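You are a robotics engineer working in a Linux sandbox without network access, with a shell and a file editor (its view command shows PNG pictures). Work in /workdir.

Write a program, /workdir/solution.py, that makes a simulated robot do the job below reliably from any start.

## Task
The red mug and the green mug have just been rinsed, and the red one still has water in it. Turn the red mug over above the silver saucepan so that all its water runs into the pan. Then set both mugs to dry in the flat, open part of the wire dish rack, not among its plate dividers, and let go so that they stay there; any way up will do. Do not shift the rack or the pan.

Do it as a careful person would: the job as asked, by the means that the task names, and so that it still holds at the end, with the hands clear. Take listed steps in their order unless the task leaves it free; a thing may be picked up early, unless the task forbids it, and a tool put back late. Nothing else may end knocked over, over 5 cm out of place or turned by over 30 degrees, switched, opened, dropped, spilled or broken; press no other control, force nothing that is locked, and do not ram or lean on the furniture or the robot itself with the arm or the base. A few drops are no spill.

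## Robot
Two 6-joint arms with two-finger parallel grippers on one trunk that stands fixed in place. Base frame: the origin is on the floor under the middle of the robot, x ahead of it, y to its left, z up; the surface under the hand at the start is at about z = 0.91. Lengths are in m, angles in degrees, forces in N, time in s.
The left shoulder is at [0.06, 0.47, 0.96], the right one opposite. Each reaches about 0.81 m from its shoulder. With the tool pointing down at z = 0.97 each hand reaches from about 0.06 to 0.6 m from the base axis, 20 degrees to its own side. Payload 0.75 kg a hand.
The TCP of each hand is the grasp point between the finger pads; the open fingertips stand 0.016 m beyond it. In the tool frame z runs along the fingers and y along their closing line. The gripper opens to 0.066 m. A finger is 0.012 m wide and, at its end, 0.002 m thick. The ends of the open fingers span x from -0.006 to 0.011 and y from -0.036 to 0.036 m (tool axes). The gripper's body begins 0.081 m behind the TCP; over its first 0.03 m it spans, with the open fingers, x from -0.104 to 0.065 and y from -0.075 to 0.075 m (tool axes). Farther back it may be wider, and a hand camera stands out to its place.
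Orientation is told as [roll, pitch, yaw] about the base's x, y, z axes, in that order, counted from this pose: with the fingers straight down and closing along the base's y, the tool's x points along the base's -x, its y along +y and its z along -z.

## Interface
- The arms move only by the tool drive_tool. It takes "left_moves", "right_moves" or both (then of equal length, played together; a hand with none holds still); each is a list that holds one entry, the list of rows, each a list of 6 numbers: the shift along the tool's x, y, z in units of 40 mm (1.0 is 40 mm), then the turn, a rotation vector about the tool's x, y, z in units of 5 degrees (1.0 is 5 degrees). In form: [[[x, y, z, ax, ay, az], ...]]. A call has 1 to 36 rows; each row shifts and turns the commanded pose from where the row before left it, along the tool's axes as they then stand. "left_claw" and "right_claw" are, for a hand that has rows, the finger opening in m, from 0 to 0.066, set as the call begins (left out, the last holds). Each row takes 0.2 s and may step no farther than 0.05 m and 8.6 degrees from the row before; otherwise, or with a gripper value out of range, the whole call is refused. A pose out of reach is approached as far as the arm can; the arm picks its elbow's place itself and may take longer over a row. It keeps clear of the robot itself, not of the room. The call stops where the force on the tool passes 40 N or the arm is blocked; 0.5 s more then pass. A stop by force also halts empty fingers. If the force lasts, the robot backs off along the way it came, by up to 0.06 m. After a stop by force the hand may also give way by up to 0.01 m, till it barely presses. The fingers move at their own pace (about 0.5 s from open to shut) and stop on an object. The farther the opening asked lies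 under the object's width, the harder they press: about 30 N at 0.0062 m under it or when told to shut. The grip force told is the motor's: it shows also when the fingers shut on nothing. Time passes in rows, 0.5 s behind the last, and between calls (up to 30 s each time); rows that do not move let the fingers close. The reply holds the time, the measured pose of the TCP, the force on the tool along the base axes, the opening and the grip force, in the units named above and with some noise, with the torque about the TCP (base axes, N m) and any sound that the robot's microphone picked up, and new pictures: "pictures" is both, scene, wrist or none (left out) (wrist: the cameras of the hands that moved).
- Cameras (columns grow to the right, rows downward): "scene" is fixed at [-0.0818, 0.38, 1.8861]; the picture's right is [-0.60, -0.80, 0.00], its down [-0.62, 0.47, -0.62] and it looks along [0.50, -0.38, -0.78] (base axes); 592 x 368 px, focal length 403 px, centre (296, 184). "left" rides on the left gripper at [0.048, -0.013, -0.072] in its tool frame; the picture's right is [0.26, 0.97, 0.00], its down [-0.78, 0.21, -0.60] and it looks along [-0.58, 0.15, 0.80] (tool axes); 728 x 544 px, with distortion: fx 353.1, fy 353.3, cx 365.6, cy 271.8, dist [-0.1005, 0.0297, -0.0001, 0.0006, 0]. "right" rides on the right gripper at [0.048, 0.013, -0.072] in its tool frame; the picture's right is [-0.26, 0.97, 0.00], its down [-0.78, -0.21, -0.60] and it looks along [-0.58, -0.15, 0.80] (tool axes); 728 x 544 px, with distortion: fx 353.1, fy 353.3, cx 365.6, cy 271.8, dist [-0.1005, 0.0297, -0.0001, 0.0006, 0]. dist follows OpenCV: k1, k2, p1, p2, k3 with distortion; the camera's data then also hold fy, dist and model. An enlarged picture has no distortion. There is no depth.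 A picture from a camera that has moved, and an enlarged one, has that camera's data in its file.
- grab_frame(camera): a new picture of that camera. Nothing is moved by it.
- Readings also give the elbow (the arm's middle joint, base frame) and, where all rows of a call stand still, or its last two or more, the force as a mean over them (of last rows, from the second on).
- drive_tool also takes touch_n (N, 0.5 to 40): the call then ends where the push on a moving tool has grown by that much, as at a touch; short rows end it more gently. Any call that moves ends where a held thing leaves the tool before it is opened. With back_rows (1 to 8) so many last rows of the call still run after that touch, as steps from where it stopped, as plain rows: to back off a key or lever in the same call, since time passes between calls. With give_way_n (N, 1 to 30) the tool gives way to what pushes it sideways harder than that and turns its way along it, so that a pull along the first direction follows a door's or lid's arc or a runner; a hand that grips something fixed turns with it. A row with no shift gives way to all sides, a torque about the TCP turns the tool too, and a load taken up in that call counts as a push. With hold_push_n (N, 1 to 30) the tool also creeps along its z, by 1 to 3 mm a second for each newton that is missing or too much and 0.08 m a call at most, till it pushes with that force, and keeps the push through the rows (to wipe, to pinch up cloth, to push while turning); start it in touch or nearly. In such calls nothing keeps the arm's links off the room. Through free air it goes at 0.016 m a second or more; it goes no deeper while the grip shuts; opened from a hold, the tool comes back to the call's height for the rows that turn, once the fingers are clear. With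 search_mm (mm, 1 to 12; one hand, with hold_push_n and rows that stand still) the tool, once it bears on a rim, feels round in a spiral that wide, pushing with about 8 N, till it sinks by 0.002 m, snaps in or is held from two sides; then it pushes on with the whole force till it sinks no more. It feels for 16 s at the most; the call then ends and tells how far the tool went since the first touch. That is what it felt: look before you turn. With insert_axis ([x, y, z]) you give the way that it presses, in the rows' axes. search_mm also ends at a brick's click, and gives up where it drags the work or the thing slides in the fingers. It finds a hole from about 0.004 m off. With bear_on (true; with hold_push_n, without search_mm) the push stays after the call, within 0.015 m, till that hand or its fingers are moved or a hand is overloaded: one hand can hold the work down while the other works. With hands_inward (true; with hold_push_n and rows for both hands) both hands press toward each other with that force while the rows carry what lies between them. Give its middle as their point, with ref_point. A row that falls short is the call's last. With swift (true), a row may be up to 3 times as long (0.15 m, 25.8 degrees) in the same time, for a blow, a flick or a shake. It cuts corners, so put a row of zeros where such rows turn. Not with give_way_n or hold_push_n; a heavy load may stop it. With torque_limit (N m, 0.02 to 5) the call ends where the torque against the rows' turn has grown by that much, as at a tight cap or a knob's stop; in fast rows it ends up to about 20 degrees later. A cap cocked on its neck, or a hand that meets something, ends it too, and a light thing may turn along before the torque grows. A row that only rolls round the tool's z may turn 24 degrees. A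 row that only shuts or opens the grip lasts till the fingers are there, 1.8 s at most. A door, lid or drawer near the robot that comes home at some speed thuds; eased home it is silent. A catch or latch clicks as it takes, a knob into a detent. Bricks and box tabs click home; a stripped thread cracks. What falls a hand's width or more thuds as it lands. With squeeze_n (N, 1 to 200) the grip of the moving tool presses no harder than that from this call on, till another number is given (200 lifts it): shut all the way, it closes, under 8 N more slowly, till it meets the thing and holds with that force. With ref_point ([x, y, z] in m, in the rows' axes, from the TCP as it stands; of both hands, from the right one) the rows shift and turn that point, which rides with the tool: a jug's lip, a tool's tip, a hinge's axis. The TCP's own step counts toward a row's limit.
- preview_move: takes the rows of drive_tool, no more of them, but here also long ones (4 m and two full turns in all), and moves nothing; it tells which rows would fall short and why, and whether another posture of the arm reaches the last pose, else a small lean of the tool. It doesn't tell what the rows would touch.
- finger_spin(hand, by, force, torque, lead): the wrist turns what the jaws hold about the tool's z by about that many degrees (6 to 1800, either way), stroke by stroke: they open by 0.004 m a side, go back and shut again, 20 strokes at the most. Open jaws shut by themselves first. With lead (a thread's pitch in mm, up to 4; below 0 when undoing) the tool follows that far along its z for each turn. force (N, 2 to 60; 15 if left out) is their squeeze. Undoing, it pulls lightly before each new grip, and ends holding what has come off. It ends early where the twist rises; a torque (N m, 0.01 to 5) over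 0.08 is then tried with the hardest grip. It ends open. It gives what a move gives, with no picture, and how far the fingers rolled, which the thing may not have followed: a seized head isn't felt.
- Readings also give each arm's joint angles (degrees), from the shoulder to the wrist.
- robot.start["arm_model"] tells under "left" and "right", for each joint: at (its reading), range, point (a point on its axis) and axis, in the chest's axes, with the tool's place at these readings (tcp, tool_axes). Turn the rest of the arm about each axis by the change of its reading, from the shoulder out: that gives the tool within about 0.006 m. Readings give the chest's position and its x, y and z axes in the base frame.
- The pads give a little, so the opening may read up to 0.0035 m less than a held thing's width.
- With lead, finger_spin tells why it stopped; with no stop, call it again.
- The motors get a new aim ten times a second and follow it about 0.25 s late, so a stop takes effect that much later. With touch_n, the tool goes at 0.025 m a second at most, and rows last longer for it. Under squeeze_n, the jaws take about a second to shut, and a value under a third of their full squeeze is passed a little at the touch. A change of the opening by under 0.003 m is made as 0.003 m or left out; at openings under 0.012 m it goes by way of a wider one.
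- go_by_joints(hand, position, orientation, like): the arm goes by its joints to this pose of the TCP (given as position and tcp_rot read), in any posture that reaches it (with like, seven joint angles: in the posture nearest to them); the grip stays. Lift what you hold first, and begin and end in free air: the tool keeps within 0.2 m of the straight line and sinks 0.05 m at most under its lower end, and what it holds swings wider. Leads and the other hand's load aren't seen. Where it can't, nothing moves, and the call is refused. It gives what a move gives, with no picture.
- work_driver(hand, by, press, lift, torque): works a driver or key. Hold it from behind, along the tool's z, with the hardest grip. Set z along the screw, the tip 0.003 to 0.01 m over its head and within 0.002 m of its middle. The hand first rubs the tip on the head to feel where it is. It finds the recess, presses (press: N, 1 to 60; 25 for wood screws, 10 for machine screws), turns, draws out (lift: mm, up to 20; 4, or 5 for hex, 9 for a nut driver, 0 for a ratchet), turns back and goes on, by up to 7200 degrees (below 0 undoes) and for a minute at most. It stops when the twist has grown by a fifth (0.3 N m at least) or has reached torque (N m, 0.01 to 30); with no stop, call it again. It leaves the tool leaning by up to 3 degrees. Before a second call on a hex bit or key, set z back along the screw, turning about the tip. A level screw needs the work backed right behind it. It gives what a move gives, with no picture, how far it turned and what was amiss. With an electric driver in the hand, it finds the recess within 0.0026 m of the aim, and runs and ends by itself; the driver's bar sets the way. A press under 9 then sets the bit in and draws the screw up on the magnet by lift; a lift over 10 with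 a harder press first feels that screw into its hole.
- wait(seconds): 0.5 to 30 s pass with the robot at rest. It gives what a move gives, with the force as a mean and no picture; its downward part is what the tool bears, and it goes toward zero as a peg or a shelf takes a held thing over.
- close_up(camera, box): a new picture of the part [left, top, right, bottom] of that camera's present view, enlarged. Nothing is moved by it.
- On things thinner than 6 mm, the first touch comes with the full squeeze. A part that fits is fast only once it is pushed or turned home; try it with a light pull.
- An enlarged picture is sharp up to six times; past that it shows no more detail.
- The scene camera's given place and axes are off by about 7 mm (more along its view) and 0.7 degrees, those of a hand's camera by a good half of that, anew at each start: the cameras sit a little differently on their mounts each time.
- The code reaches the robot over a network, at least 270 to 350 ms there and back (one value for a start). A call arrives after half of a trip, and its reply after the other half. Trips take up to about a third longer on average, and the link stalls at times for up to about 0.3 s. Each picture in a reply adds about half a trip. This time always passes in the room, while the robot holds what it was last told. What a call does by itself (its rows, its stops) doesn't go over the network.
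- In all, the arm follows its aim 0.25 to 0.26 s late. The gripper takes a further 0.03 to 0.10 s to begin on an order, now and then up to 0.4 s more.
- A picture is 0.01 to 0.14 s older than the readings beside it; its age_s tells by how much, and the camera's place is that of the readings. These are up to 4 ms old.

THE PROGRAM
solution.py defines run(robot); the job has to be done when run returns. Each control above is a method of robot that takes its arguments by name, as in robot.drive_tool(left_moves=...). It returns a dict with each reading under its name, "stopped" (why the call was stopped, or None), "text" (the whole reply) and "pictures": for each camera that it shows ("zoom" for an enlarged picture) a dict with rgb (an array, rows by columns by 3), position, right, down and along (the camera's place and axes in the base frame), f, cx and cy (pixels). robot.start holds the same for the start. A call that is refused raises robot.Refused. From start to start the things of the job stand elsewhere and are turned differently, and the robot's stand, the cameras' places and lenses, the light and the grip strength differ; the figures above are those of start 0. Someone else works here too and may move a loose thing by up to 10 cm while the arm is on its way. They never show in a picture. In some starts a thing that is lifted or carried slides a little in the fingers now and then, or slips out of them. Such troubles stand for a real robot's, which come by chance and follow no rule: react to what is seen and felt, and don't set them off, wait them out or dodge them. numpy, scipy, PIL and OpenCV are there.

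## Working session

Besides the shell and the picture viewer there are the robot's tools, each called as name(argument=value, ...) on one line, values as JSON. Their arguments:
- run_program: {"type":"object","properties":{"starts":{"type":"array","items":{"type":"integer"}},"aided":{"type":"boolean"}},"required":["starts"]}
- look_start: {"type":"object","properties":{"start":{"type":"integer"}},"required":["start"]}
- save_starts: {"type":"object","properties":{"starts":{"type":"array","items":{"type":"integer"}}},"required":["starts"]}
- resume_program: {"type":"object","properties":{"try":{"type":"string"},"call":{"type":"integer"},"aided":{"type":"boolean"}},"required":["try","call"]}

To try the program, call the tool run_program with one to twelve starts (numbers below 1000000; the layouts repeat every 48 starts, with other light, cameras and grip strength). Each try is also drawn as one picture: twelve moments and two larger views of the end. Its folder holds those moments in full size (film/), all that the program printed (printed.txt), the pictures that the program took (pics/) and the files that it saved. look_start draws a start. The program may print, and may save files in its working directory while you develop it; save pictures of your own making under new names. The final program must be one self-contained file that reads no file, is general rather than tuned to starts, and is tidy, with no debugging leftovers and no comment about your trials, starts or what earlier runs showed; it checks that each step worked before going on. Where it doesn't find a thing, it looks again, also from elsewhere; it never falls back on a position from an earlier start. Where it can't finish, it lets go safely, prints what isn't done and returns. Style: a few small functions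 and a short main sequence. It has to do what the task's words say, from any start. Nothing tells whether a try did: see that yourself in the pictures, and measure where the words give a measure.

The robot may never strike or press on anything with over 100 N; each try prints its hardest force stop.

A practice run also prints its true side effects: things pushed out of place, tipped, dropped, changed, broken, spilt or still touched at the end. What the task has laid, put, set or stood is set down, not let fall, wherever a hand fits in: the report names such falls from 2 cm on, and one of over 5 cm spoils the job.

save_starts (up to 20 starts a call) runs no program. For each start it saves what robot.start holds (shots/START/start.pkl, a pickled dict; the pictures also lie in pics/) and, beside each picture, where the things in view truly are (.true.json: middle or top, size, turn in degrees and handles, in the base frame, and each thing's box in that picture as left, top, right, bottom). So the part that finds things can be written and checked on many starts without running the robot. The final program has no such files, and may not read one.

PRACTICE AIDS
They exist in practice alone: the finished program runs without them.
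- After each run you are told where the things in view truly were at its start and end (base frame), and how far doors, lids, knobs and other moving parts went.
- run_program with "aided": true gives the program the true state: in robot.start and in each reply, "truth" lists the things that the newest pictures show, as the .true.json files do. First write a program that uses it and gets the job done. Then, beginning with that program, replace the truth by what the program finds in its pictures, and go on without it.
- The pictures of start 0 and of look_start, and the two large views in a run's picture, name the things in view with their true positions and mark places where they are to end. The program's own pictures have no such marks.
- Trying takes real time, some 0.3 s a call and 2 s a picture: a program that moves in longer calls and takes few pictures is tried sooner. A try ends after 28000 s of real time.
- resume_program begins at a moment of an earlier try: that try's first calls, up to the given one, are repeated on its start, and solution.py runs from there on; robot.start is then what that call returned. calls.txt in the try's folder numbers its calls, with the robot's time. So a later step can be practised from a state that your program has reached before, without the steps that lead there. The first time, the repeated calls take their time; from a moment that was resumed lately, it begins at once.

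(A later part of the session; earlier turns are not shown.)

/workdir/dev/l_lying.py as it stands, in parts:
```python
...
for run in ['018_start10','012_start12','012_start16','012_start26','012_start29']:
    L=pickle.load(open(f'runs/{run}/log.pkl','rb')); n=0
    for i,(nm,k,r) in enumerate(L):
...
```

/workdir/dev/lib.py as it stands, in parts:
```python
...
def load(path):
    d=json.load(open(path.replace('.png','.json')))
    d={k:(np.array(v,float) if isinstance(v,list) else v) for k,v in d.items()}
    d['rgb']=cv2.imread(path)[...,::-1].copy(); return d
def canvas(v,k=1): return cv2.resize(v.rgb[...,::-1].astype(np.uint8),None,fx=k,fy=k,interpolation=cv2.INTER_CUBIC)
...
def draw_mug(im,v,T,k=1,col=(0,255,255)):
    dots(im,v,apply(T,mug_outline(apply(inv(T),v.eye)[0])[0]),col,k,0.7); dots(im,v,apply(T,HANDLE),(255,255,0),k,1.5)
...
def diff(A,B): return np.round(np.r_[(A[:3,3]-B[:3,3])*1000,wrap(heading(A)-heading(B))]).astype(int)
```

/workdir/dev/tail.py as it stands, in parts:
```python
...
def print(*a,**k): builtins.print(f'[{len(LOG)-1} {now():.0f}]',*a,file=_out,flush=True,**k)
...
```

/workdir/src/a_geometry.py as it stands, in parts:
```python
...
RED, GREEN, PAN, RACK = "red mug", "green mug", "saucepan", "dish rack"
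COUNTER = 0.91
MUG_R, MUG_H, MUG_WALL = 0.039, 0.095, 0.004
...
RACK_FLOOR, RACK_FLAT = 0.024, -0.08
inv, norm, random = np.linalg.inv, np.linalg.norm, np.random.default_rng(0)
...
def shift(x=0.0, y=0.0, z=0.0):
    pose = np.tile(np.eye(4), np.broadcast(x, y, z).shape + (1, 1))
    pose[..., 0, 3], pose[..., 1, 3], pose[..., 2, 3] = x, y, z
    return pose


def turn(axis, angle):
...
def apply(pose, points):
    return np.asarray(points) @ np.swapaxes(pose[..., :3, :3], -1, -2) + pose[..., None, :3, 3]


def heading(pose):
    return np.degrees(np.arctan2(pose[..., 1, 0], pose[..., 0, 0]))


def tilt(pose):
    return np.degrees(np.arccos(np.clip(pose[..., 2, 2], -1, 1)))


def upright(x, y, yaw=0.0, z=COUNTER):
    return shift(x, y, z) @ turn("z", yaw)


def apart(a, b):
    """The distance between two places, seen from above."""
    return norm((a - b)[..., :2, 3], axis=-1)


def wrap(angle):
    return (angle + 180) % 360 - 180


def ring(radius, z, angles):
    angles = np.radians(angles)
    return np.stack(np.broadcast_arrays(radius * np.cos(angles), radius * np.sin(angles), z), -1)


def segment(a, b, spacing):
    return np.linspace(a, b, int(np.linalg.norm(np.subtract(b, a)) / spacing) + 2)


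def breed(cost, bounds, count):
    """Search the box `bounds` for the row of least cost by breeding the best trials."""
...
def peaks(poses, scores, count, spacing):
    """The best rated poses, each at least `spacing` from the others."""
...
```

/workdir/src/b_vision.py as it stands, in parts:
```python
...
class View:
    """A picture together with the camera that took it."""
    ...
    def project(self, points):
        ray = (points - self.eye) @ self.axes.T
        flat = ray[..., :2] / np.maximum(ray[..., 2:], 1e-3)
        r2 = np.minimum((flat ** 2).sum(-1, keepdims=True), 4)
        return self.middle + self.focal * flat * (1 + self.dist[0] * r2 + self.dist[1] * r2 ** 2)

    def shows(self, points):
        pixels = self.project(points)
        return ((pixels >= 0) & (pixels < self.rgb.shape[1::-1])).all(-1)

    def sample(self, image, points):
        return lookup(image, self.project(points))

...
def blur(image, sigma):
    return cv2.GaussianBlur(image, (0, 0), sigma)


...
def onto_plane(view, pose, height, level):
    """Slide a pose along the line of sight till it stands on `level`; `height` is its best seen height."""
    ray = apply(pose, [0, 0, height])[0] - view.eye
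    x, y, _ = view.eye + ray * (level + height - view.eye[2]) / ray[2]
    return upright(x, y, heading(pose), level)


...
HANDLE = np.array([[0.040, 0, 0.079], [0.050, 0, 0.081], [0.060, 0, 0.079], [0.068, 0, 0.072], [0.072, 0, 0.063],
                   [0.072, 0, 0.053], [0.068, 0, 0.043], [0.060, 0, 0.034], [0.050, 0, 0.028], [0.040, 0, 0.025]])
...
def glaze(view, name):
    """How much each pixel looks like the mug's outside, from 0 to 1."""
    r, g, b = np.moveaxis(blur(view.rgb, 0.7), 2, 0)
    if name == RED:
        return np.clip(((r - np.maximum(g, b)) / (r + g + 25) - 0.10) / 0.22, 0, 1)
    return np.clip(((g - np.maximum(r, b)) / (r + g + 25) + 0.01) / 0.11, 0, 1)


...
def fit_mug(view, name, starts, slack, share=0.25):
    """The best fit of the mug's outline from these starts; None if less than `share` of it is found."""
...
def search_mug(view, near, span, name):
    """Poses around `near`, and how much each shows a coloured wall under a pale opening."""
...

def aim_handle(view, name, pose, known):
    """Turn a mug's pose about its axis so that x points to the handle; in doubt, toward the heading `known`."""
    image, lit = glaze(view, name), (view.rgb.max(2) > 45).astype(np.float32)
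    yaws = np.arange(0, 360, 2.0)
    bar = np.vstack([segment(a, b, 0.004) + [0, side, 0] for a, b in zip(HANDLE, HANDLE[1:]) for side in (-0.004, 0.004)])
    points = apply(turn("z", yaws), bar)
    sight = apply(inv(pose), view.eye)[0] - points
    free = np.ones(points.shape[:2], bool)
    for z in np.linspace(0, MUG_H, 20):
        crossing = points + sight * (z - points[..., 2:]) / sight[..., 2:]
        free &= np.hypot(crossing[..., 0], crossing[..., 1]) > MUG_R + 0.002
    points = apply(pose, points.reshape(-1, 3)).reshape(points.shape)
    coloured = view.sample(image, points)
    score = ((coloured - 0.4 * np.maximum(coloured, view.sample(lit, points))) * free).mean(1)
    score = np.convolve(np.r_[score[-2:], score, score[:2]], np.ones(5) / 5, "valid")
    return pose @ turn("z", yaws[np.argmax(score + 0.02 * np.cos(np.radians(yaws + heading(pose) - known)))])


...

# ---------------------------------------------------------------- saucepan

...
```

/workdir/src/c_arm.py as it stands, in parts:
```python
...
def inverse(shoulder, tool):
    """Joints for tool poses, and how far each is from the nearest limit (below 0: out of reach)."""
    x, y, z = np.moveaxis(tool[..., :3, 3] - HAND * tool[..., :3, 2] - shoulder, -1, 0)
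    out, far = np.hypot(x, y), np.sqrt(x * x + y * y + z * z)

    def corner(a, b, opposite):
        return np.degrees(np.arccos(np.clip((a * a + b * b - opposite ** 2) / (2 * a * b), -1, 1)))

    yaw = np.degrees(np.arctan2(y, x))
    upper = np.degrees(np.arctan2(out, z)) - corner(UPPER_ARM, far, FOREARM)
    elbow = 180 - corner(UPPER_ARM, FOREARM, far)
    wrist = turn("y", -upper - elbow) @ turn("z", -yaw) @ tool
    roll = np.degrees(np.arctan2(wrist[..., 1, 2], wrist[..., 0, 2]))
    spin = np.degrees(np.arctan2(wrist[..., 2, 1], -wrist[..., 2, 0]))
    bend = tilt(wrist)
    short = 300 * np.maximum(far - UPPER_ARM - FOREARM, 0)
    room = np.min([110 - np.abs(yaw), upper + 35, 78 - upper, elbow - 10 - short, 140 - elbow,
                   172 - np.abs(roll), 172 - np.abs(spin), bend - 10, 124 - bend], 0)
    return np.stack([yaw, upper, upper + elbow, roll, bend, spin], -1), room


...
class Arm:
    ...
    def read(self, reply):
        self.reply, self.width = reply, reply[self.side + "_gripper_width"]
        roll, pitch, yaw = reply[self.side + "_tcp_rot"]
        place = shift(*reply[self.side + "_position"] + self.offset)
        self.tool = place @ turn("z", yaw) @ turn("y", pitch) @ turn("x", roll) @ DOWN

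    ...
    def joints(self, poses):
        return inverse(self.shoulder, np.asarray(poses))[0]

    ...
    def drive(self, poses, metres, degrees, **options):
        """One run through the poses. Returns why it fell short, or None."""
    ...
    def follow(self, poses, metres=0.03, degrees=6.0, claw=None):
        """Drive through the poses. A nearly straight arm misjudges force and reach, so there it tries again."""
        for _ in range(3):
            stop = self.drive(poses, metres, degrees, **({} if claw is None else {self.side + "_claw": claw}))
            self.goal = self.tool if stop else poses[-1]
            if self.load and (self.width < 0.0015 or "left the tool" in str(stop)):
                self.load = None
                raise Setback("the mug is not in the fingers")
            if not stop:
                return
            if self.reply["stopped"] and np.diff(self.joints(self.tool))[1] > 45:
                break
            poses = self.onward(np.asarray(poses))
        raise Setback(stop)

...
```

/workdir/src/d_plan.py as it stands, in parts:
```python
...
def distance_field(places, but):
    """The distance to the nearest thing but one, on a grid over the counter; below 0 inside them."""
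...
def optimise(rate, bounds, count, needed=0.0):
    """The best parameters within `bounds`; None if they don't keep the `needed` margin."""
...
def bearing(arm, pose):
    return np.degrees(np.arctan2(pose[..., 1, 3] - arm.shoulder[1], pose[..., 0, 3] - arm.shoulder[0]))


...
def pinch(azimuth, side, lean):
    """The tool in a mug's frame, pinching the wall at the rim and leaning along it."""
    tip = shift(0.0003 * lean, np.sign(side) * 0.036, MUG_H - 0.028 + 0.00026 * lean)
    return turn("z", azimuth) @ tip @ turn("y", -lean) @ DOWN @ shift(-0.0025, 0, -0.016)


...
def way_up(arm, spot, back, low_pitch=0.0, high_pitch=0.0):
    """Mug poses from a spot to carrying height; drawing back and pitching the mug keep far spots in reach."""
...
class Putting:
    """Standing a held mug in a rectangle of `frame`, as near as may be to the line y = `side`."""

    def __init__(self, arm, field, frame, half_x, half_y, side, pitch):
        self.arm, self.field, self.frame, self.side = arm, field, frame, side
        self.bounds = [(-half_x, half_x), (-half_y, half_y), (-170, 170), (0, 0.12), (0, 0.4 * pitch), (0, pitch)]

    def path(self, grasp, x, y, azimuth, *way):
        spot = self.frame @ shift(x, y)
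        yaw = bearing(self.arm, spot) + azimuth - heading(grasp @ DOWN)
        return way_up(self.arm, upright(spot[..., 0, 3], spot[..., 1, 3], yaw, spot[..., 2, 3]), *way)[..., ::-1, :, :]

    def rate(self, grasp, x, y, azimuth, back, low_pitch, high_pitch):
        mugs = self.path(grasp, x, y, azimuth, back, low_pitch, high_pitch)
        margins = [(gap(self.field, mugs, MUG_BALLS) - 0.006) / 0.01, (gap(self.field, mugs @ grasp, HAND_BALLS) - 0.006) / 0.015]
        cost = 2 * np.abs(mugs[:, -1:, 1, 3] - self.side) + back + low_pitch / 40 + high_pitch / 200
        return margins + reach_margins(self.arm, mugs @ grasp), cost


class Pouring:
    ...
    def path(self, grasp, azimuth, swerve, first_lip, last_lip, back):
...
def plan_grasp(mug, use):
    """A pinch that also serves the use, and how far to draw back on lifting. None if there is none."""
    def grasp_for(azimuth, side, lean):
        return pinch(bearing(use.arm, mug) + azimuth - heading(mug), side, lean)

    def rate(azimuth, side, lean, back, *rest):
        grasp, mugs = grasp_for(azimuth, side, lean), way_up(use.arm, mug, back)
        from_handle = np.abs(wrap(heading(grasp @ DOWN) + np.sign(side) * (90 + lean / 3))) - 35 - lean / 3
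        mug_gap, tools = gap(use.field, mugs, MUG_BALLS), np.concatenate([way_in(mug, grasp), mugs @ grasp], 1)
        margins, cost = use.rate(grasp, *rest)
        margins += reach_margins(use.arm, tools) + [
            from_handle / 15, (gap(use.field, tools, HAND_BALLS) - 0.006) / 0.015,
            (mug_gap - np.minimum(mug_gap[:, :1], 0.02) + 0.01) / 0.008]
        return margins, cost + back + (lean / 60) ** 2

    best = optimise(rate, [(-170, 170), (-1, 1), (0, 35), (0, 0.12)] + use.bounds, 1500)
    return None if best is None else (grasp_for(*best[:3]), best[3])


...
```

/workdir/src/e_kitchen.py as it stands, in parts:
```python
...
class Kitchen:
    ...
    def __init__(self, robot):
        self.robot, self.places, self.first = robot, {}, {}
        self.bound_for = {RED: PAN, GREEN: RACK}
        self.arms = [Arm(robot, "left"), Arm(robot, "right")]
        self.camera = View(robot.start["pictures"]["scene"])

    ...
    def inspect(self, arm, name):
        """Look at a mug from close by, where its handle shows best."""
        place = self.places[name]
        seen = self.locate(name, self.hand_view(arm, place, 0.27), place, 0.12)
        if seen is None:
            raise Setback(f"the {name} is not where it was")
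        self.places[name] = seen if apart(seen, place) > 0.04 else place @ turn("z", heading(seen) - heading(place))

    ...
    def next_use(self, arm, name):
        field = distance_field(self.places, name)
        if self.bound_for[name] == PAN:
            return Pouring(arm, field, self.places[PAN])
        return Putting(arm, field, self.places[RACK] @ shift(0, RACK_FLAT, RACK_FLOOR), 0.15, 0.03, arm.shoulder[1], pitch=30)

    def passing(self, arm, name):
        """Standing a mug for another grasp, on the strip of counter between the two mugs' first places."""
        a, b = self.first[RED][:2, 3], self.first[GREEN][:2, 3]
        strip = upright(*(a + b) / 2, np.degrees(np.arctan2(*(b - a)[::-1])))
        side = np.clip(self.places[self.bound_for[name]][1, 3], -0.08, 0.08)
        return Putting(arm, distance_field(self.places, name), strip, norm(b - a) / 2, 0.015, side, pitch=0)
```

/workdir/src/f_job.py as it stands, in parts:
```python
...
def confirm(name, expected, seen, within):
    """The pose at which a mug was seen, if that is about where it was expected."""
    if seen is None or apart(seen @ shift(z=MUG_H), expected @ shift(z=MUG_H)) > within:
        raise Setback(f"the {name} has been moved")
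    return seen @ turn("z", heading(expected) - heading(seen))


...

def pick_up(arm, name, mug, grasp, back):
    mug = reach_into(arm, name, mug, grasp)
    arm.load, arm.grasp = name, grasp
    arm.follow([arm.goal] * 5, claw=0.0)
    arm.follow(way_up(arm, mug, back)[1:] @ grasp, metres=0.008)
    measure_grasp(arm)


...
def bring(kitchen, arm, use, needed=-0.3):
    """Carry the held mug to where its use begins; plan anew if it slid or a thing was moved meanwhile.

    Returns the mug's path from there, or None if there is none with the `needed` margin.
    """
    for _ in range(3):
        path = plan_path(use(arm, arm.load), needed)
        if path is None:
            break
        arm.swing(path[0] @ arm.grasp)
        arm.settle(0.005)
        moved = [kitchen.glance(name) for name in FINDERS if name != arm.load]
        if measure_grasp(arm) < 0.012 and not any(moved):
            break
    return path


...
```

View /workdir/v/lying.png

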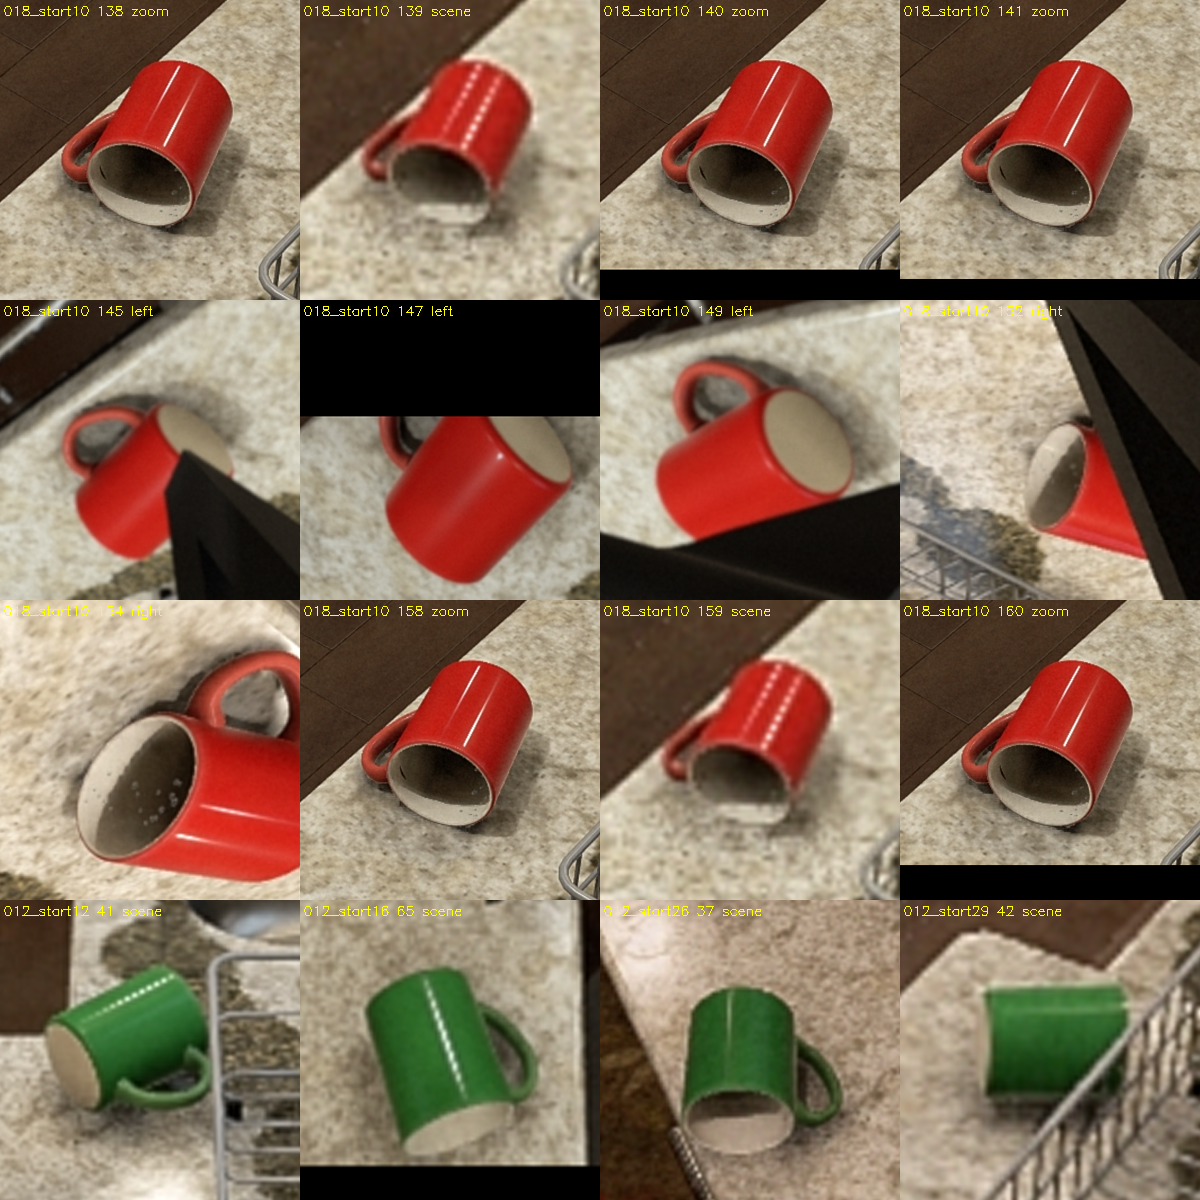

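```bash
cd /workdir; cat > dev/l_tip.py <<'E'
import re,glob,sys,numpy as np
np.set_printoptions(suppress=True,precision=2,linewidth=200)
R=[]
for f in sorted(sum((glob.glob(f'runs/{a}_start*/out.txt') for a in sys.argv[1:]),[])):
    L=open(f).read().split('\n'); arm=None
    for i,l in enumerate(L):
        if '== pick_up' in l: arm=l.split()[-1]; h0=None; 
        m=re.search(r'locate \w+ mug 0.12 .*T\(\S+ \S+ \S+ h(\S+)',l)
        if m: hT=float(m[1])
        if 'grasp slid' in l and arm:
            a=re.findall(r'lean (\S+) t (\S+) r (\S+) z ([\d.]+)',l); m=re.search(r'T\(\S+ \S+ \S+ h(\S+)',l)
            if len(a)==2 and m:
                a=np.array(a,float); s=np.sign(a[0,2]); dh=(float(m[1])-hT+180)%360-180
                R.append([arm=='left',s,a[0,0],a[1,0]-a[0,0],a[0,1],a[1,1],abs(a[1,2]),a[1,3]-a[0,3],dh*s]); print(f[5:-8],np.array(R[-1]))
            arm=None
R=np.array(R); print('left side lean dlean t0 t1 r dz turn*side'); print(R.mean(0),R.std(0))
for c in (5,8): print(np.polyfit(R[:,2],R[:,c],1))
E
python3 dev/l_tip.py 018; cat dev/t_plan.py
```

```text
018_start10 [ 0.  -1.  35.  -3.  10.5  2.7 34.7 -2.5 11. ]
018_start10 [ 1.  -1.  34.   1.  10.3  0.5 38.3  0.5 16. ]
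018_start10 [ 1.   1.  35.  -6.  10.5 -1.8 34.   0.1 17. ]
018_start12 [ 0.  -1.  21.   0.   6.3  5.9 36.9 -2.1 -0. ]
018_start12 [ 1.   1.  24.  -3.   7.1  5.4 36.8 -1.9  3. ]
018_start12 [ 1.   1.  31.  -5.   9.3  2.7 37.5 -1.4  7. ]
018_start14 [ 0.   1.  26.  -4.   7.8  4.1 34.8  9.   9. ]
018_start14 [ 1.  -1.  35.  -3.  10.5  9.3 33.1  0.5  2. ]
018_start22 [ 0.   1.  31.   1.   9.4  7.7 36.9 -1.2  4. ]
018_start22 [ 1.   1.  22.   0.   6.7  6.  35.  -0.1  1. ]
018_start22 [ 1.   1.  29.  -1.   8.7  5.6 35.2 -1.3  6. ]
018_start31 [  0.   -1.   35.  -10.   10.5   5.7  30.4   0.    8. ]
018_start38 [ 0.   1.  35.  -4.  10.5 11.4 33.9 -3.1 -2. ]
018_start38 [ 1.  -1.  34.   0.  10.1  9.7 36.8 -0.6  3. ]
018_start38 [ 1.   1.  34.  -1.  10.2 10.  34.  -3.7  0. ]
018_start39 [  0.    1.   24.   -1.    7.3  12.9  35.9  -2.4 -10. ]
018_start39 [ 1.  -1.  22.  -1.   6.5  0.  40.5 -2.3  7. ]
018_start39 [ 1.   1.  34.  -2.  10.2  7.1 32.9 -1.2  6. ]
018_start40 [ 0.   1.  14.  -1.   4.2  8.2 37.2 -0.4 -8. ]
018_start40 [ 1.   1.  11.   0.   3.4  7.8 36.9 -0.2 -5. ]
018_start40 [ 1.   1.  29.  -1.   8.8 12.  36.1 -0.8 -6. ]
018_start43 [ 0.  -1.  35.  -3.  10.5  8.2 33.6 -1.   3. ]
018_start43 [ 1.  -1.  34.   0.  10.2  8.1 34.7 -1.3  3. ]
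018_start43 [ 1.  -1.  35.  -3.  10.5  6.5 35.1 -5.   2. ]
018_start46 [ 0.  -1.  35.   0.  10.5  6.1 38.4  2.7  9. ]
018_start46 [ 1.  -1.  28.   1.   8.3  7.3 36.8 -1.8  4. ]
018_start46 [ 1.   1.  35.  -4.  10.5  8.  36.4 -6.2 20. ]
018_start47 [ 0.   1.  32.  -1.   9.5  7.8 39.5 -1.5  5. ]
018_start47 [ 1.  -1.  15.   0.   4.5  5.9 36.8 -1.  -1. ]
018_start47 [ 1.   1.  22.  -2.   6.6  6.8 36.2 -2.6 -1. ]
018_start9 [ 0.  -1.  21.  -1.   6.4  7.2 34.6 -3.6  2. ]
018_start9 [ 1.  -1.  12.   0.   3.7 -1.8 39.3 -1.9  8. ]
018_start9 [ 1.   1.  24.  -2.   7.3  0.3 32.9 -1.7 10. ]
left side lean dlean t0 t1 r dz turn*side
[ 0.64  0.09 27.97 -1.79  8.4   6.16 35.82 -1.21  4.03] [0.48 1.   7.44 2.28 2.21 3.62 2.12 2.43 6.58]
[0.08 3.94]
[ 0.39 -6.87]
exec(open('/workdir/dev/lib.py').read())
np.set_printoptions(precision=2)
class R: pass
_optimise=optimise
def optimise(rate,bounds,count,needed=0.0):
    global LEAST,BEST
    best=_optimise(rate,bounds,count,-99); margins,cost=rate(*best[:,None,None]); LEAST=min(m.min() for m in margins); BEST=best
    return best if LEAST>needed else None
for s in map(int,sys.argv[1:]):
    r=R(); r.start=pickle.load(open(f'shots/{s}/start.pkl','rb')); K=Kitchen(r); L,Rt=K.arms
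    K.places=start_truth(s); K.first=dict(K.places); o=[]; t=time.time()
    p=plan_grasp(K.places[RED],K.next_use(Rt,RED)); o.append(f'pour {LEAST:.1f} back {BEST[-1]:.2f}')
    if p is None: print(s,o); continue
    Rt.grasp=p[0]; plan_path(K.next_use(Rt,RED),-0.3); o.append(f'{LEAST:.1f}')
    def put(arm,name,uses):
        for use in uses:
            path=plan_path(use(arm,name),0.5 if arm is Rt and use==K.next_use else -0.3); o.append(f'{use.__name__[:4]} {LEAST:.1f}')
            if path is not None: K.places[name]=upright(*path[-1][:2,3],heading(path[-1]),use(arm,name).frame[2,3]); o.append(f'y={path[-1][1,3]:.2f}'); return
    K.bound_for[RED]=RACK; put(Rt,RED,[K.next_use,K.passing])
    for name in [GREEN,RED,GREEN,RED]:
        if K.racked(name): continue
        arms=sorted(K.arms,key=lambda arm:norm(arm.shoulder-K.places[RACK][:3,3])); o.append('| '+name[0])
        for use,arm in [(u,a) for u in (K.next_use,K.passing) for a in arms]:
            p=plan_grasp(K.places[name],use(arm,name)); o.append(f'{arm.side[0]}-{use.__name__[:4]} {LEAST:.1f}')
            if p is not None: arm.grasp=p[0]; put(arm,name,[K.next_use,K.passing]); break
    print(s,*o,'OK' if K.racked(RED) and K.racked(GREEN) else 'FAIL','%.0fs'%(time.time()-t),flush=True)
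```

```bash
cd /workdir; mkdir -p old/v18; cp src/*.py old/v18/; python3 - <<'E'
import re
def sub(f,a,b):
    s=open(f).read(); assert s.count(a)==1,(f,a,s.count(a)); open(f,'w').write(s.replace(a,b))
sub('src/c_arm.py','elbow - 10 - short, 140 - elbow','(elbow - 10 - short) / 2, 140 - elbow')
sub('src/c_arm.py','''        for _ in range(3):
            stop = self.drive(''','''        for _ in range(6):
            stop = self.drive(''')
sub('src/c_arm.py','np.diff(self.joints(self.tool))[1] > 45','np.diff(self.joints(self.tool))[1] > 50')
sub('src/d_plan.py','tip = shift(0.0003 * lean,','tip = shift(0.0002 * lean,')
sub('src/d_plan.py','''    """Standing a held mug in a rectangle of `frame`, as near as may be to the line y = `side`."""

    def __init__(self, arm, field, frame, half_x, half_y, side, pitch):
        self.arm, self.field, self.frame, self.side = arm, field, frame, side
        self.bounds = [(-half_x, half_x), (-half_y, half_y), (-170, 170), (0, 0.12), (0, 0.4 * pitch), (0, pitch)]
''','''    """Standing a held mug within ranges of x and y in `frame`, as near as may be to the place `wish`."""

    def __init__(self, arm, field, frame, ranges, wish):
        self.arm, self.field, self.frame, self.wish = arm, field, frame, wish
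        self.bounds = [*ranges, (-170, 170), (0, 0.12), (0, 12), (0, 30)]
''')
sub('src/d_plan.py','cost = 2 * np.abs(mugs[:, -1:, 1, 3] - self.side) + back + low_pitch / 40 + high_pitch / 200','cost = 3 * apart(mugs[:, -1:], self.wish) + 3 * back + low_pitch / 40 + high_pitch / 200')
sub('src/d_plan.py','''    """A pinch that also serves the use, and how far to draw back on lifting. None if there is none."""
    def grasp_for(azimuth, side, lean):
        return pinch(bearing(use.arm, mug) + azimuth - heading(mug), side, lean)

    def rate(azimuth, side, lean, back, *rest):
        grasp, mugs = grasp_for(azimuth, side, lean), way_up(use.arm, mug, back)
''','''    """A pinch that also serves the use, and how to lift; best away from the counter's edge. None if there is none."""
    def grasp_for(azimuth, side, lean):
        return pinch(bearing(use.arm, mug) + azimuth - heading(mug), side, lean)

    def rate(azimuth, side, lean, back, pitch, *rest):
        grasp, mugs = grasp_for(azimuth, side, lean), way_up(use.arm, mug, back, 0, pitch)
''')
sub('src/d_plan.py','''        return margins, cost + back + (lean / 60) ** 2

    best = optimise(rate, [(-170, 170), (-1, 1), (0, 35), (0, 0.12)] + use.bounds, 1500)
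    return None if best is None else (grasp_for(*best[:3]), best[3])''','''        return margins, cost + 3 * back + pitch / 100 + (lean / 60) ** 2 - 8 * (mug @ grasp - mug)[..., 0, 3]

    best = optimise(rate, [(-170, 170), (-1, 1), (0, 35), (0, 0.12), (0, 20)] + use.bounds, 1500)
    return None if best is None else (grasp_for(*best[:3]), *best[3:5])''')
sub('src/f_job.py','def pick_up(arm, name, mug, grasp, back):','def pick_up(arm, name, mug, grasp, back, pitch):')
sub('src/f_job.py','way_up(arm, mug, back)[1:]','way_up(arm, mug, back, 0, pitch)[1:]')
sub('src/e_kitchen.py','''        return Putting(arm, field, self.places[RACK] @ shift(0, RACK_FLAT, RACK_FLOOR), 0.15, 0.03, arm.shoulder[1], pitch=30)
''','''        flat = self.places[RACK] @ shift(0, RACK_FLAT, RACK_FLOOR)
        return Putting(arm, field, flat, [(-0.15, 0.15), (-0.03, 0.03)], upright(flat[0, 3], arm.shoulder[1]))
''')
s=open('src/e_kitchen.py').read(); i=s.index('    def passing(')
open('src/e_kitchen.py','w').write(s[:i]+'''    def passing(self, arm, name):
        """Standing a mug for another grasp, on the strip of counter where the mugs stood at first."""
        x, y = np.array([self.first[thing][:2, 3] for thing in (RED, GREEN, PAN)]).T
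        near, far = x[:2].min(), x[:2].max() + 0.02
        wish = upright(far, np.clip(self.places[self.bound_for[name]][1, 3], -0.05, 0.05))
        return Putting(arm, distance_field(self.places, name), upright(0, 0), [(near, far), (y.min(), y.max())], wish)
''')
E
python3 - <<'E'
s=open('/workdir/dev/t_plan.py').read()
s=s.replace("o.append(f'pour {LEAST:.1f} back {BEST[-1]:.2f}')","o.append(f'pour {LEAST:.1f} lift {BEST[3]:.2f} {BEST[4]:.0f} in {(K.places[RED]@p[0]-K.places[RED])[0,3]/.036:.1f} back {BEST[-1]:.2f}' if p else 'none')")
s=s.replace("o.append(f'y={path[-1][1,3]:.2f}')","o.append(f'@{path[-1][0,3]:.2f},{path[-1][1,3]:.2f} b{BEST[3]:.2f}')")
s=s.replace("if p is not None: arm.grasp=p[0];","if p is not None: o.append(f'b{BEST[3]:.2f} in {(K.places[name]@p[0]-K.places[name])[0,3]/.036:.1f}'); arm.grasp=p[0];")
open('/workdir/dev/t_plan.py','w').write(s)
E
(python3 dev/t_plan.py $(seq 0 2 23) > v/p0.txt &  python3 dev/t_plan.py $(seq 1 2 23) > v/p1.txt; wait); sort -n v/p0.txt v/p1.txt
```

```text
0 pour 0.9 lift 0.05 6 in 0.6 back 0.02 1.1 next 0.0 pass 1.8 @0.39,0.05 b0.00 | g l-next 1.5 b0.00 in 1.0 next 1.5 @0.54,0.31 b0.00 | r l-next 1.1 b0.00 in 0.6 next 1.5 @0.54,0.16 b0.00 OK 19s
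1 pour 1.6 lift 0.00 4 in 0.7 back 0.05 1.4 next 0.7 @0.58,-0.04 b0.00 | g l-next 1.2 b0.00 in 0.9 next 1.2 @0.57,0.21 b0.00 OK 12s
2 pour 1.4 lift 0.02 5 in 0.3 back 0.07 1.4 next -1.3 pass 1.5 @0.46,0.05 b0.00 | g l-next 1.4 b0.00 in 0.9 next 1.5 @0.64,0.25 b0.00 | r l-next 0.9 b0.01 in 0.9 next 0.9 @0.64,0.12 b0.00 OK 18s
3 pour 1.6 lift 0.00 0 in 0.7 back 0.00 1.6 next 1.1 @0.54,-0.04 b0.00 | g l-next 1.5 b0.00 in 0.9 next 1.5 @0.53,0.16 b0.00 OK 9s
4 pour 1.6 lift 0.00 6 in 0.9 back 0.10 1.4 next -2.9 pass 1.6 @0.43,0.05 b0.00 | g l-next 1.3 b0.00 in 0.7 next 1.1 @0.72,0.40 b0.00 | r l-next 1.3 b0.00 in 0.3 next 1.1 @0.72,0.27 b0.00 OK 19s
5 pour 1.4 lift 0.00 0 in 0.9 back 0.08 1.4 next -0.7 pass 1.7 @0.39,0.02 b0.00 | g l-next 1.6 b0.00 in 0.6 next 1.6 @0.55,0.31 b0.00 | r l-next 1.4 b0.01 in 0.5 next 1.5 @0.53,0.17 b0.00 OK 17s
6 pour 1.5 lift 0.00 4 in 0.7 back 0.07 1.4 next -1.0 pass 1.4 @0.44,0.01 b0.00 | g l-next 1.3 b0.00 in 0.8 next 1.1 @0.63,0.25 b0.00 | r l-next 0.8 b0.05 in 0.5 next 1.0 @0.61,0.10 b0.00 OK 20s
7 pour 1.5 lift 0.01 10 in 0.9 back 0.01 1.5 next -0.8 pass 1.6 @0.44,0.02 b0.00 | g l-next 1.5 b0.00 in -1.0 next 1.6 @0.60,0.27 b0.00 | r l-next 1.3 b0.02 in 0.6 next 1.4 @0.59,0.14 b0.00 OK 20s
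8 pour 1.2 lift 0.04 7 in 1.0 back 0.11 1.3 next -2.9 pass 1.8 @0.42,0.05 b0.00 | g l-next 1.2 b0.00 in 0.8 next 1.1 @0.71,0.32 b0.00 | r l-next 0.6 b0.01 in 0.7 next 0.6 @0.73,0.18 b0.00 OK 15s
9 pour 1.5 lift 0.00 12 in 0.8 back 0.00 1.5 next -1.5 pass 1.4 @0.42,0.04 b0.00 | g l-next 1.3 b0.00 in 0.7 next 1.2 @0.58,0.34 b0.00 | r l-next 1.4 b0.00 in 0.7 next 1.4 @0.59,0.21 b0.00 OK 19s
10 pour 0.7 lift 0.00 18 in 0.6 back 0.14 1.1 next -2.4 pass 1.4 @0.52,-0.00 b0.00 | g l-next 0.8 b0.01 in 0.5 next 0.9 @0.74,0.30 b0.00 | r l-next 0.4 b0.02 in 0.3 next 0.3 @0.73,0.17 b0.00 OK 22s
11 pour 1.3 lift 0.00 6 in 0.9 back 0.14 1.4 next 0.2 pass 1.9 @0.39,-0.03 b0.00 | g l-next 1.5 b0.00 in 0.8 next 1.5 @0.56,0.21 b0.00 | r l-next 1.1 b0.00 in 0.9 next 1.0 @0.57,0.07 b0.00 OK 16s
12 pour 1.5 lift 0.00 0 in 0.7 back 0.04 1.5 next 0.5 @0.60,-0.05 b0.00 | g l-next 1.2 b0.01 in 0.5 next 1.2 @0.60,0.19 b0.00 OK 14s
13 pour 1.6 lift 0.00 4 in 0.9 back 0.04 1.5 next -1.6 pass 1.8 @0.39,0.04 b0.00 | g l-next 1.0 b0.00 in 0.5 next 1.0 @0.70,0.22 b0.00 | r l-next 0.3 b0.05 in -0.0 next 0.4 @0.69,0.11 b0.01 OK 14s
14 pour 1.5 lift 0.00 6 in -0.1 back 0.00 1.5 next -2.6 pass 1.8 @0.39,0.05 b0.00 | g l-next 1.1 b0.01 in 0.2 next 1.1 @0.74,0.33 b0.00 | r l-next 0.7 b0.01 in -0.3 next 0.7 @0.75,0.24 b0.00 OK 22s
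15 pour 1.6 lift 0.00 0 in 1.0 back 0.00 1.6 next -2.2 pass 1.4 @0.37,0.05 b0.00 | g l-next 1.1 b0.00 in 1.0 next 1.1 @0.64,0.29 b0.00 | r l-next 0.9 b0.00 in 0.7 next 1.1 @0.68,0.13 b0.00 OK 18s
16 pour 1.6 lift 0.00 0 in 0.2 back 0.05 1.5 next 0.1 pass 1.7 @0.41,0.03 b0.00 | g l-next 1.4 b0.01 in 0.6 next 1.4 @0.60,0.20 b0.00 | r l-next 0.9 b0.00 in 0.5 next 1.0 @0.58,0.04 b0.00 OK 21s
17 pour 1.6 lift 0.00 0 in 0.9 back 0.04 1.4 next -1.1 pass 1.4 @0.42,0.04 b0.00 | g l-next 1.4 b0.00 in 0.4 next 1.4 @0.58,0.28 b0.00 | r l-next 1.3 b0.00 in 0.8 next 1.3 @0.59,0.15 b0.00 OK 17s
18 pour 1.3 lift 0.01 12 in -1.0 back 0.07 1.4 next -2.5 pass 1.9 @0.41,0.05 b0.00 | g l-next 1.2 b0.00 in 1.0 next 1.0 @0.73,0.34 b0.00 | r l-next 0.9 b0.01 in 0.7 next 0.8 @0.73,0.20 b0.00 OK 15s
19 pour 1.5 lift 0.00 13 in 0.9 back 0.00 1.6 next 0.7 @0.54,-0.01 b0.00 | g l-next 1.4 b0.00 in 0.9 next 1.4 @0.54,0.24 b0.00 OK 11s
20 pour 1.5 lift 0.00 1 in 0.6 back 0.02 1.5 next -1.5 pass 1.8 @0.33,0.04 b0.00 | g l-next 1.2 b0.00 in 1.0 next 1.1 @0.68,0.30 b0.00 | r l-next 1.1 b0.00 in 0.7 next 1.1 @0.66,0.17 b0.00 OK 21s
21 pour 1.1 lift 0.04 5 in 1.0 back 0.08 1.1 next 0.2 pass 1.7 @0.43,0.03 b0.00 | g l-next 1.3 b0.00 in 0.8 next 1.6 @0.59,0.26 b0.00 | r l-next 0.9 b0.02 in -0.3 next 0.9 @0.59,0.12 b0.01 OK 16s
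22 pour 1.6 lift 0.00 5 in -1.0 back 0.00 1.6 next -1.6 pass 1.5 @0.46,0.05 b0.00 | g l-next 1.4 b0.00 in 1.0 next 1.4 @0.64,0.30 b0.00 | r l-next 1.2 b0.00 in 0.7 next 1.0 @0.64,0.16 b0.00 OK 16s
23 pour 1.5 lift 0.00 9 in 0.8 back 0.02 1.3 next -1.5 pass 1.8 @0.37,0.05 b0.00 | g l-next 1.6 b0.00 in 0.9 next 1.7 @0.54,0.41 b0.00 | r l-next 1.4 b0.01 in 0.7 next 1.5 @0.55,0.28 b0.00 OK 15s
```

```bash
cd /workdir; python3 - <<'E'
def sub(f,a,b):
    s=open(f).read(); assert s.count(a)==1,(f,a,s.count(a)); open(f,'w').write(s.replace(a,b))
s=open('src/b_vision.py').read()
i=s.index('def aim_handle('); j=s.index('# ---------------------------------------------------------------- saucepan')
s=s[:i]+'''def search_fallen(view, near, span, name):
    """The pose on its side in which the mug's wall covers most of its colour, with the nearer end as the opening."""
    image, wall = glaze(view, name), ring(MUG_R, np.linspace(0.003, 0.092, 12)[:, None], np.arange(0, 360, 15)).reshape(-1, 3)

    def poses(trials):
        return upright(*trials.T, COUNTER + MUG_R) @ turn("y", 90) @ shift(z=-MUG_H / 2)

    def cost(trials):
        sight = apply(inv(poses(trials)), view.eye) - wall
        facing = np.maximum((sight * wall)[..., :2].sum(-1) / norm(sight, axis=-1), 0)
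        return (facing * (0.5 - view.sample(image, apply(poses(trials), wall)))).sum(-1)

    toward = np.degrees(np.arctan2(*(view.eye - near[:3, 3])[1::-1]))
    return poses(breed(cost, [(at - span, at + span) for at in near[:2, 3]] + [(toward - 90, toward + 90)], 300))


def aim_handle(view, name, pose, known):
    """Turn a mug's pose about its axis so that x points to the handle; in doubt, as in `known`. Returns the match too."""
    image, lit = glaze(view, name), (view.rgb.max(2) > 45).astype(np.float32)
    yaws = np.arange(0, 360, 2.0)
    bar = np.vstack([segment(a, b, 0.004) + [0, side, 0] for a, b in zip(HANDLE, HANDLE[1:]) for side in (-0.004, 0.004)])
    points = apply(turn("z", yaws), bar)
    sight = apply(inv(pose), view.eye)[0] - points
    line = points + np.arange(-0.12, 0.12, 0.005)[:, None, None, None] * sight / norm(sight, axis=-1, keepdims=True)
    free = ((norm(line[..., :2], axis=-1) > MUG_R + 0.002) | (np.abs(line[..., 2] - MUG_H / 2) > MUG_H / 2 + 0.002)).all(0)
    points = apply(pose, points.reshape(-1, 3)).reshape(points.shape)
    coloured = view.sample(image, points)
    score = ((coloured - 0.4 * np.maximum(coloured, view.sample(lit, points))) * free).mean(1)
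    score = np.convolve(np.r_[score[-2:], score, score[:2]], np.ones(5) / 5, "valid")
    score += 0.02 * np.cos(np.radians(yaws - heading(inv(pose) @ known)))
    return pose @ turn("z", yaws[score.argmax()]), score.max()


def locate_mug(view, near, span, name):
    """The mug's pose, standing or fallen, with x toward its handle; None if it isn't there."""
    slack = [0.02, 0.02, 0.02, 3, 3, 0.01]
    pose = fit_mug(view, name, peaks(*search_mug(view, near, span, name), 4, 0.02) + [near], slack)
    if pose is None:
        pose = fit_mug(view, name, [search_fallen(view, near, span, name)], slack)
    if pose is None:
        return None
    ways = [pose, pose @ shift(z=MUG_H) @ turn("x", 180)] if fallen(pose) else [pose]
    return max((aim_handle(view, name, way, near) for way in ways), key=lambda aimed: aimed[1])[0]


'''+s[j:]
open('src/b_vision.py','w').write(s)
sub('src/a_geometry.py','''def upright(''','''def fallen(pose):
    return tilt(pose) > 45


def upright(''')
sub('src/b_vision.py','''    """Slide a pose along the line of sight till it stands on `level`; `height` is its best seen height."""
    ray = apply(pose, [0, 0, height])[0] - view.eye
    x, y, _ = view.eye + ray * (level + height - view.eye[2]) / ray[2]
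    return upright(x, y, heading(pose), level)
''','''    """Slide a pose along the line of sight till it rests on `level`; `height` is its best seen height."""
    ray = apply(pose, [0, 0, height])[0] - view.eye
    x, y, z = view.eye + ray * (level + (MUG_R if fallen(pose) else height) - view.eye[2]) / ray[2]
    if not fallen(pose):
        return upright(x, y, heading(pose), level)
    axis = upright(x, y, heading(pose @ turn("y", -90)), z) @ turn("y", 90) @ shift(z=-height)
    return turned_like(axis, pose)
''')
sub('src/a_geometry.py','''def apart(''','''def turned_like(pose, model):
    """The pose, turned about its z till its x points as the model's does."""
    return pose @ turn("z", heading(inv(pose) @ model))


def apart(''')
sub('src/e_kitchen.py','place @ turn("z", heading(seen) - heading(place))','turned_like(place, seen)')
sub('src/f_job.py','return seen @ turn("z", heading(expected) - heading(seen))','return turned_like(seen, expected)')
E
cat > dev/t_lying.py <<'E'
exec(open('/workdir/dev/lib.py').read())
_fo=fit_outline; M=[]
def fit_outline(*a):
    r=_fo(*a); M.append(r[1]); return r
_ah=aim_handle; H=[]
def aim_handle(*a):
    r=_ah(*a); H.append(round(r[1],2)); return r
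ims=[]
for run in sys.argv[1:]:
    L=pickle.load(open(f'runs/{run}/log.pkl','rb')); n=0; seen=set()
    for i,(nm,k,r) in enumerate(L):
        ly=[o for o in r.get('truth') or [] if o['name']=='mug' and o['tilt']>60 and o['centre'][2]<0.99]
        if ly and r.get('pictures'):
            for c,p in r['pictures'].items():
                v=View(p); P=np.array(ly[0]['centre']); u=v.project(P); h=0.11*v.focal[0]/norm(P-v.eye)
                key=(c,tuple((v.eye*20).round()),tuple((P*50).round()))
                if not v.shows(P) or key in seen: continue
                seen.add(key)
                name=max((RED,GREEN),key=lambda nm:v.sample(blur(glaze(v,nm),0.02*v.focal[0]/norm(P-v.eye)),P[None])[0])
                M.clear(); H.clear(); t=time.time(); T=locate_mug(v,upright(P[0]+0.04,P[1]-0.03),0.11,name); t=time.time()-t
                im=canvas(v)
                if T is not None: 
                    draw_mug(im,v,T); T=onto_plane(v,T,MUG_H,COUNTER); e=((apply(T,[0.019,0,0.0475])[0]-P)*1000).round(),round(wrap(heading(T)-ly[0]['yaw']))
                else: e=None
                print(run,i,c,name,M,H,e,'%.1fs'%t)
                A=np.array([[120/h,0,120-120/h*u[0]],[0,120/h,120-120/h*u[1]]])
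                im=cv2.warpAffine(im,A,(240,240),flags=cv2.INTER_AREA); cv2.putText(im,f'{run[4:]} {i} {c}',(3,15),0,0.45,(0,255,255),1); ims.append(im)
while len(ims)%6: ims.append(ims[0]*0)
cv2.imwrite('v/lying.png',np.vstack([np.hstack(ims[i:i+6]) for i in range(0,len(ims),6)]))
E
python3 dev/t_lying.py 018_start10 012_start12 012_start16 012_start26 012_start29
```

```text
Traceback (most recent call last):
  File "/workdir/dev/t_lying.py", line 20, in <module>
    M.clear(); H.clear(); t=time.time(); T=locate_mug(v,upright(P[0]+0.04,P[1]-0.03),0.11,name); t=time.time()-t
                                           ~~~~~~~~~~^^^^^^^^^^^^^^^^^^^^^^^^^^^^^^^^^^^^^^^^^^
  File "/workdir/src/b_vision.py", line 188, in locate_mug
    pose = fit_mug(view, name, [search_fallen(view, near, span, name)], slack)
                                ~~~~~~~~~~~~~^^^^^^^^^^^^^^^^^^^^^^^^
  File "/workdir/src/b_vision.py", line 163, in search_fallen
    return poses(breed(cost, [(at - span, at + span) for at in near[:2, 3]] + [(toward - 90, toward + 90)], 300))
                 ~~~~~^^^^^^^^^^^^^^^^^^^^^^^^^^^^^^^^^^^^^^^^^^^^^^^^^^^^^^^^^^^^^^^^^^^^^^^^^^^^^^^^^^^^^^^^^^
  File "/workdir/src/a_geometry.py", line 102, in breed
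    best = trials[np.argsort(cost(trials))[:60]]
                             ~~~~^^^^^^^^
  File "/workdir/src/b_vision.py", line 158, in cost
    sight = apply(inv(poses(trials)), view.eye) - wall
            ~~~~~~~~~~~~~~~~~~~~~~~~~~~~~~~~~~~~^~~~~~
ValueError: operands could not be broadcast together with shapes (1200,1200,3) (288,3) 
```

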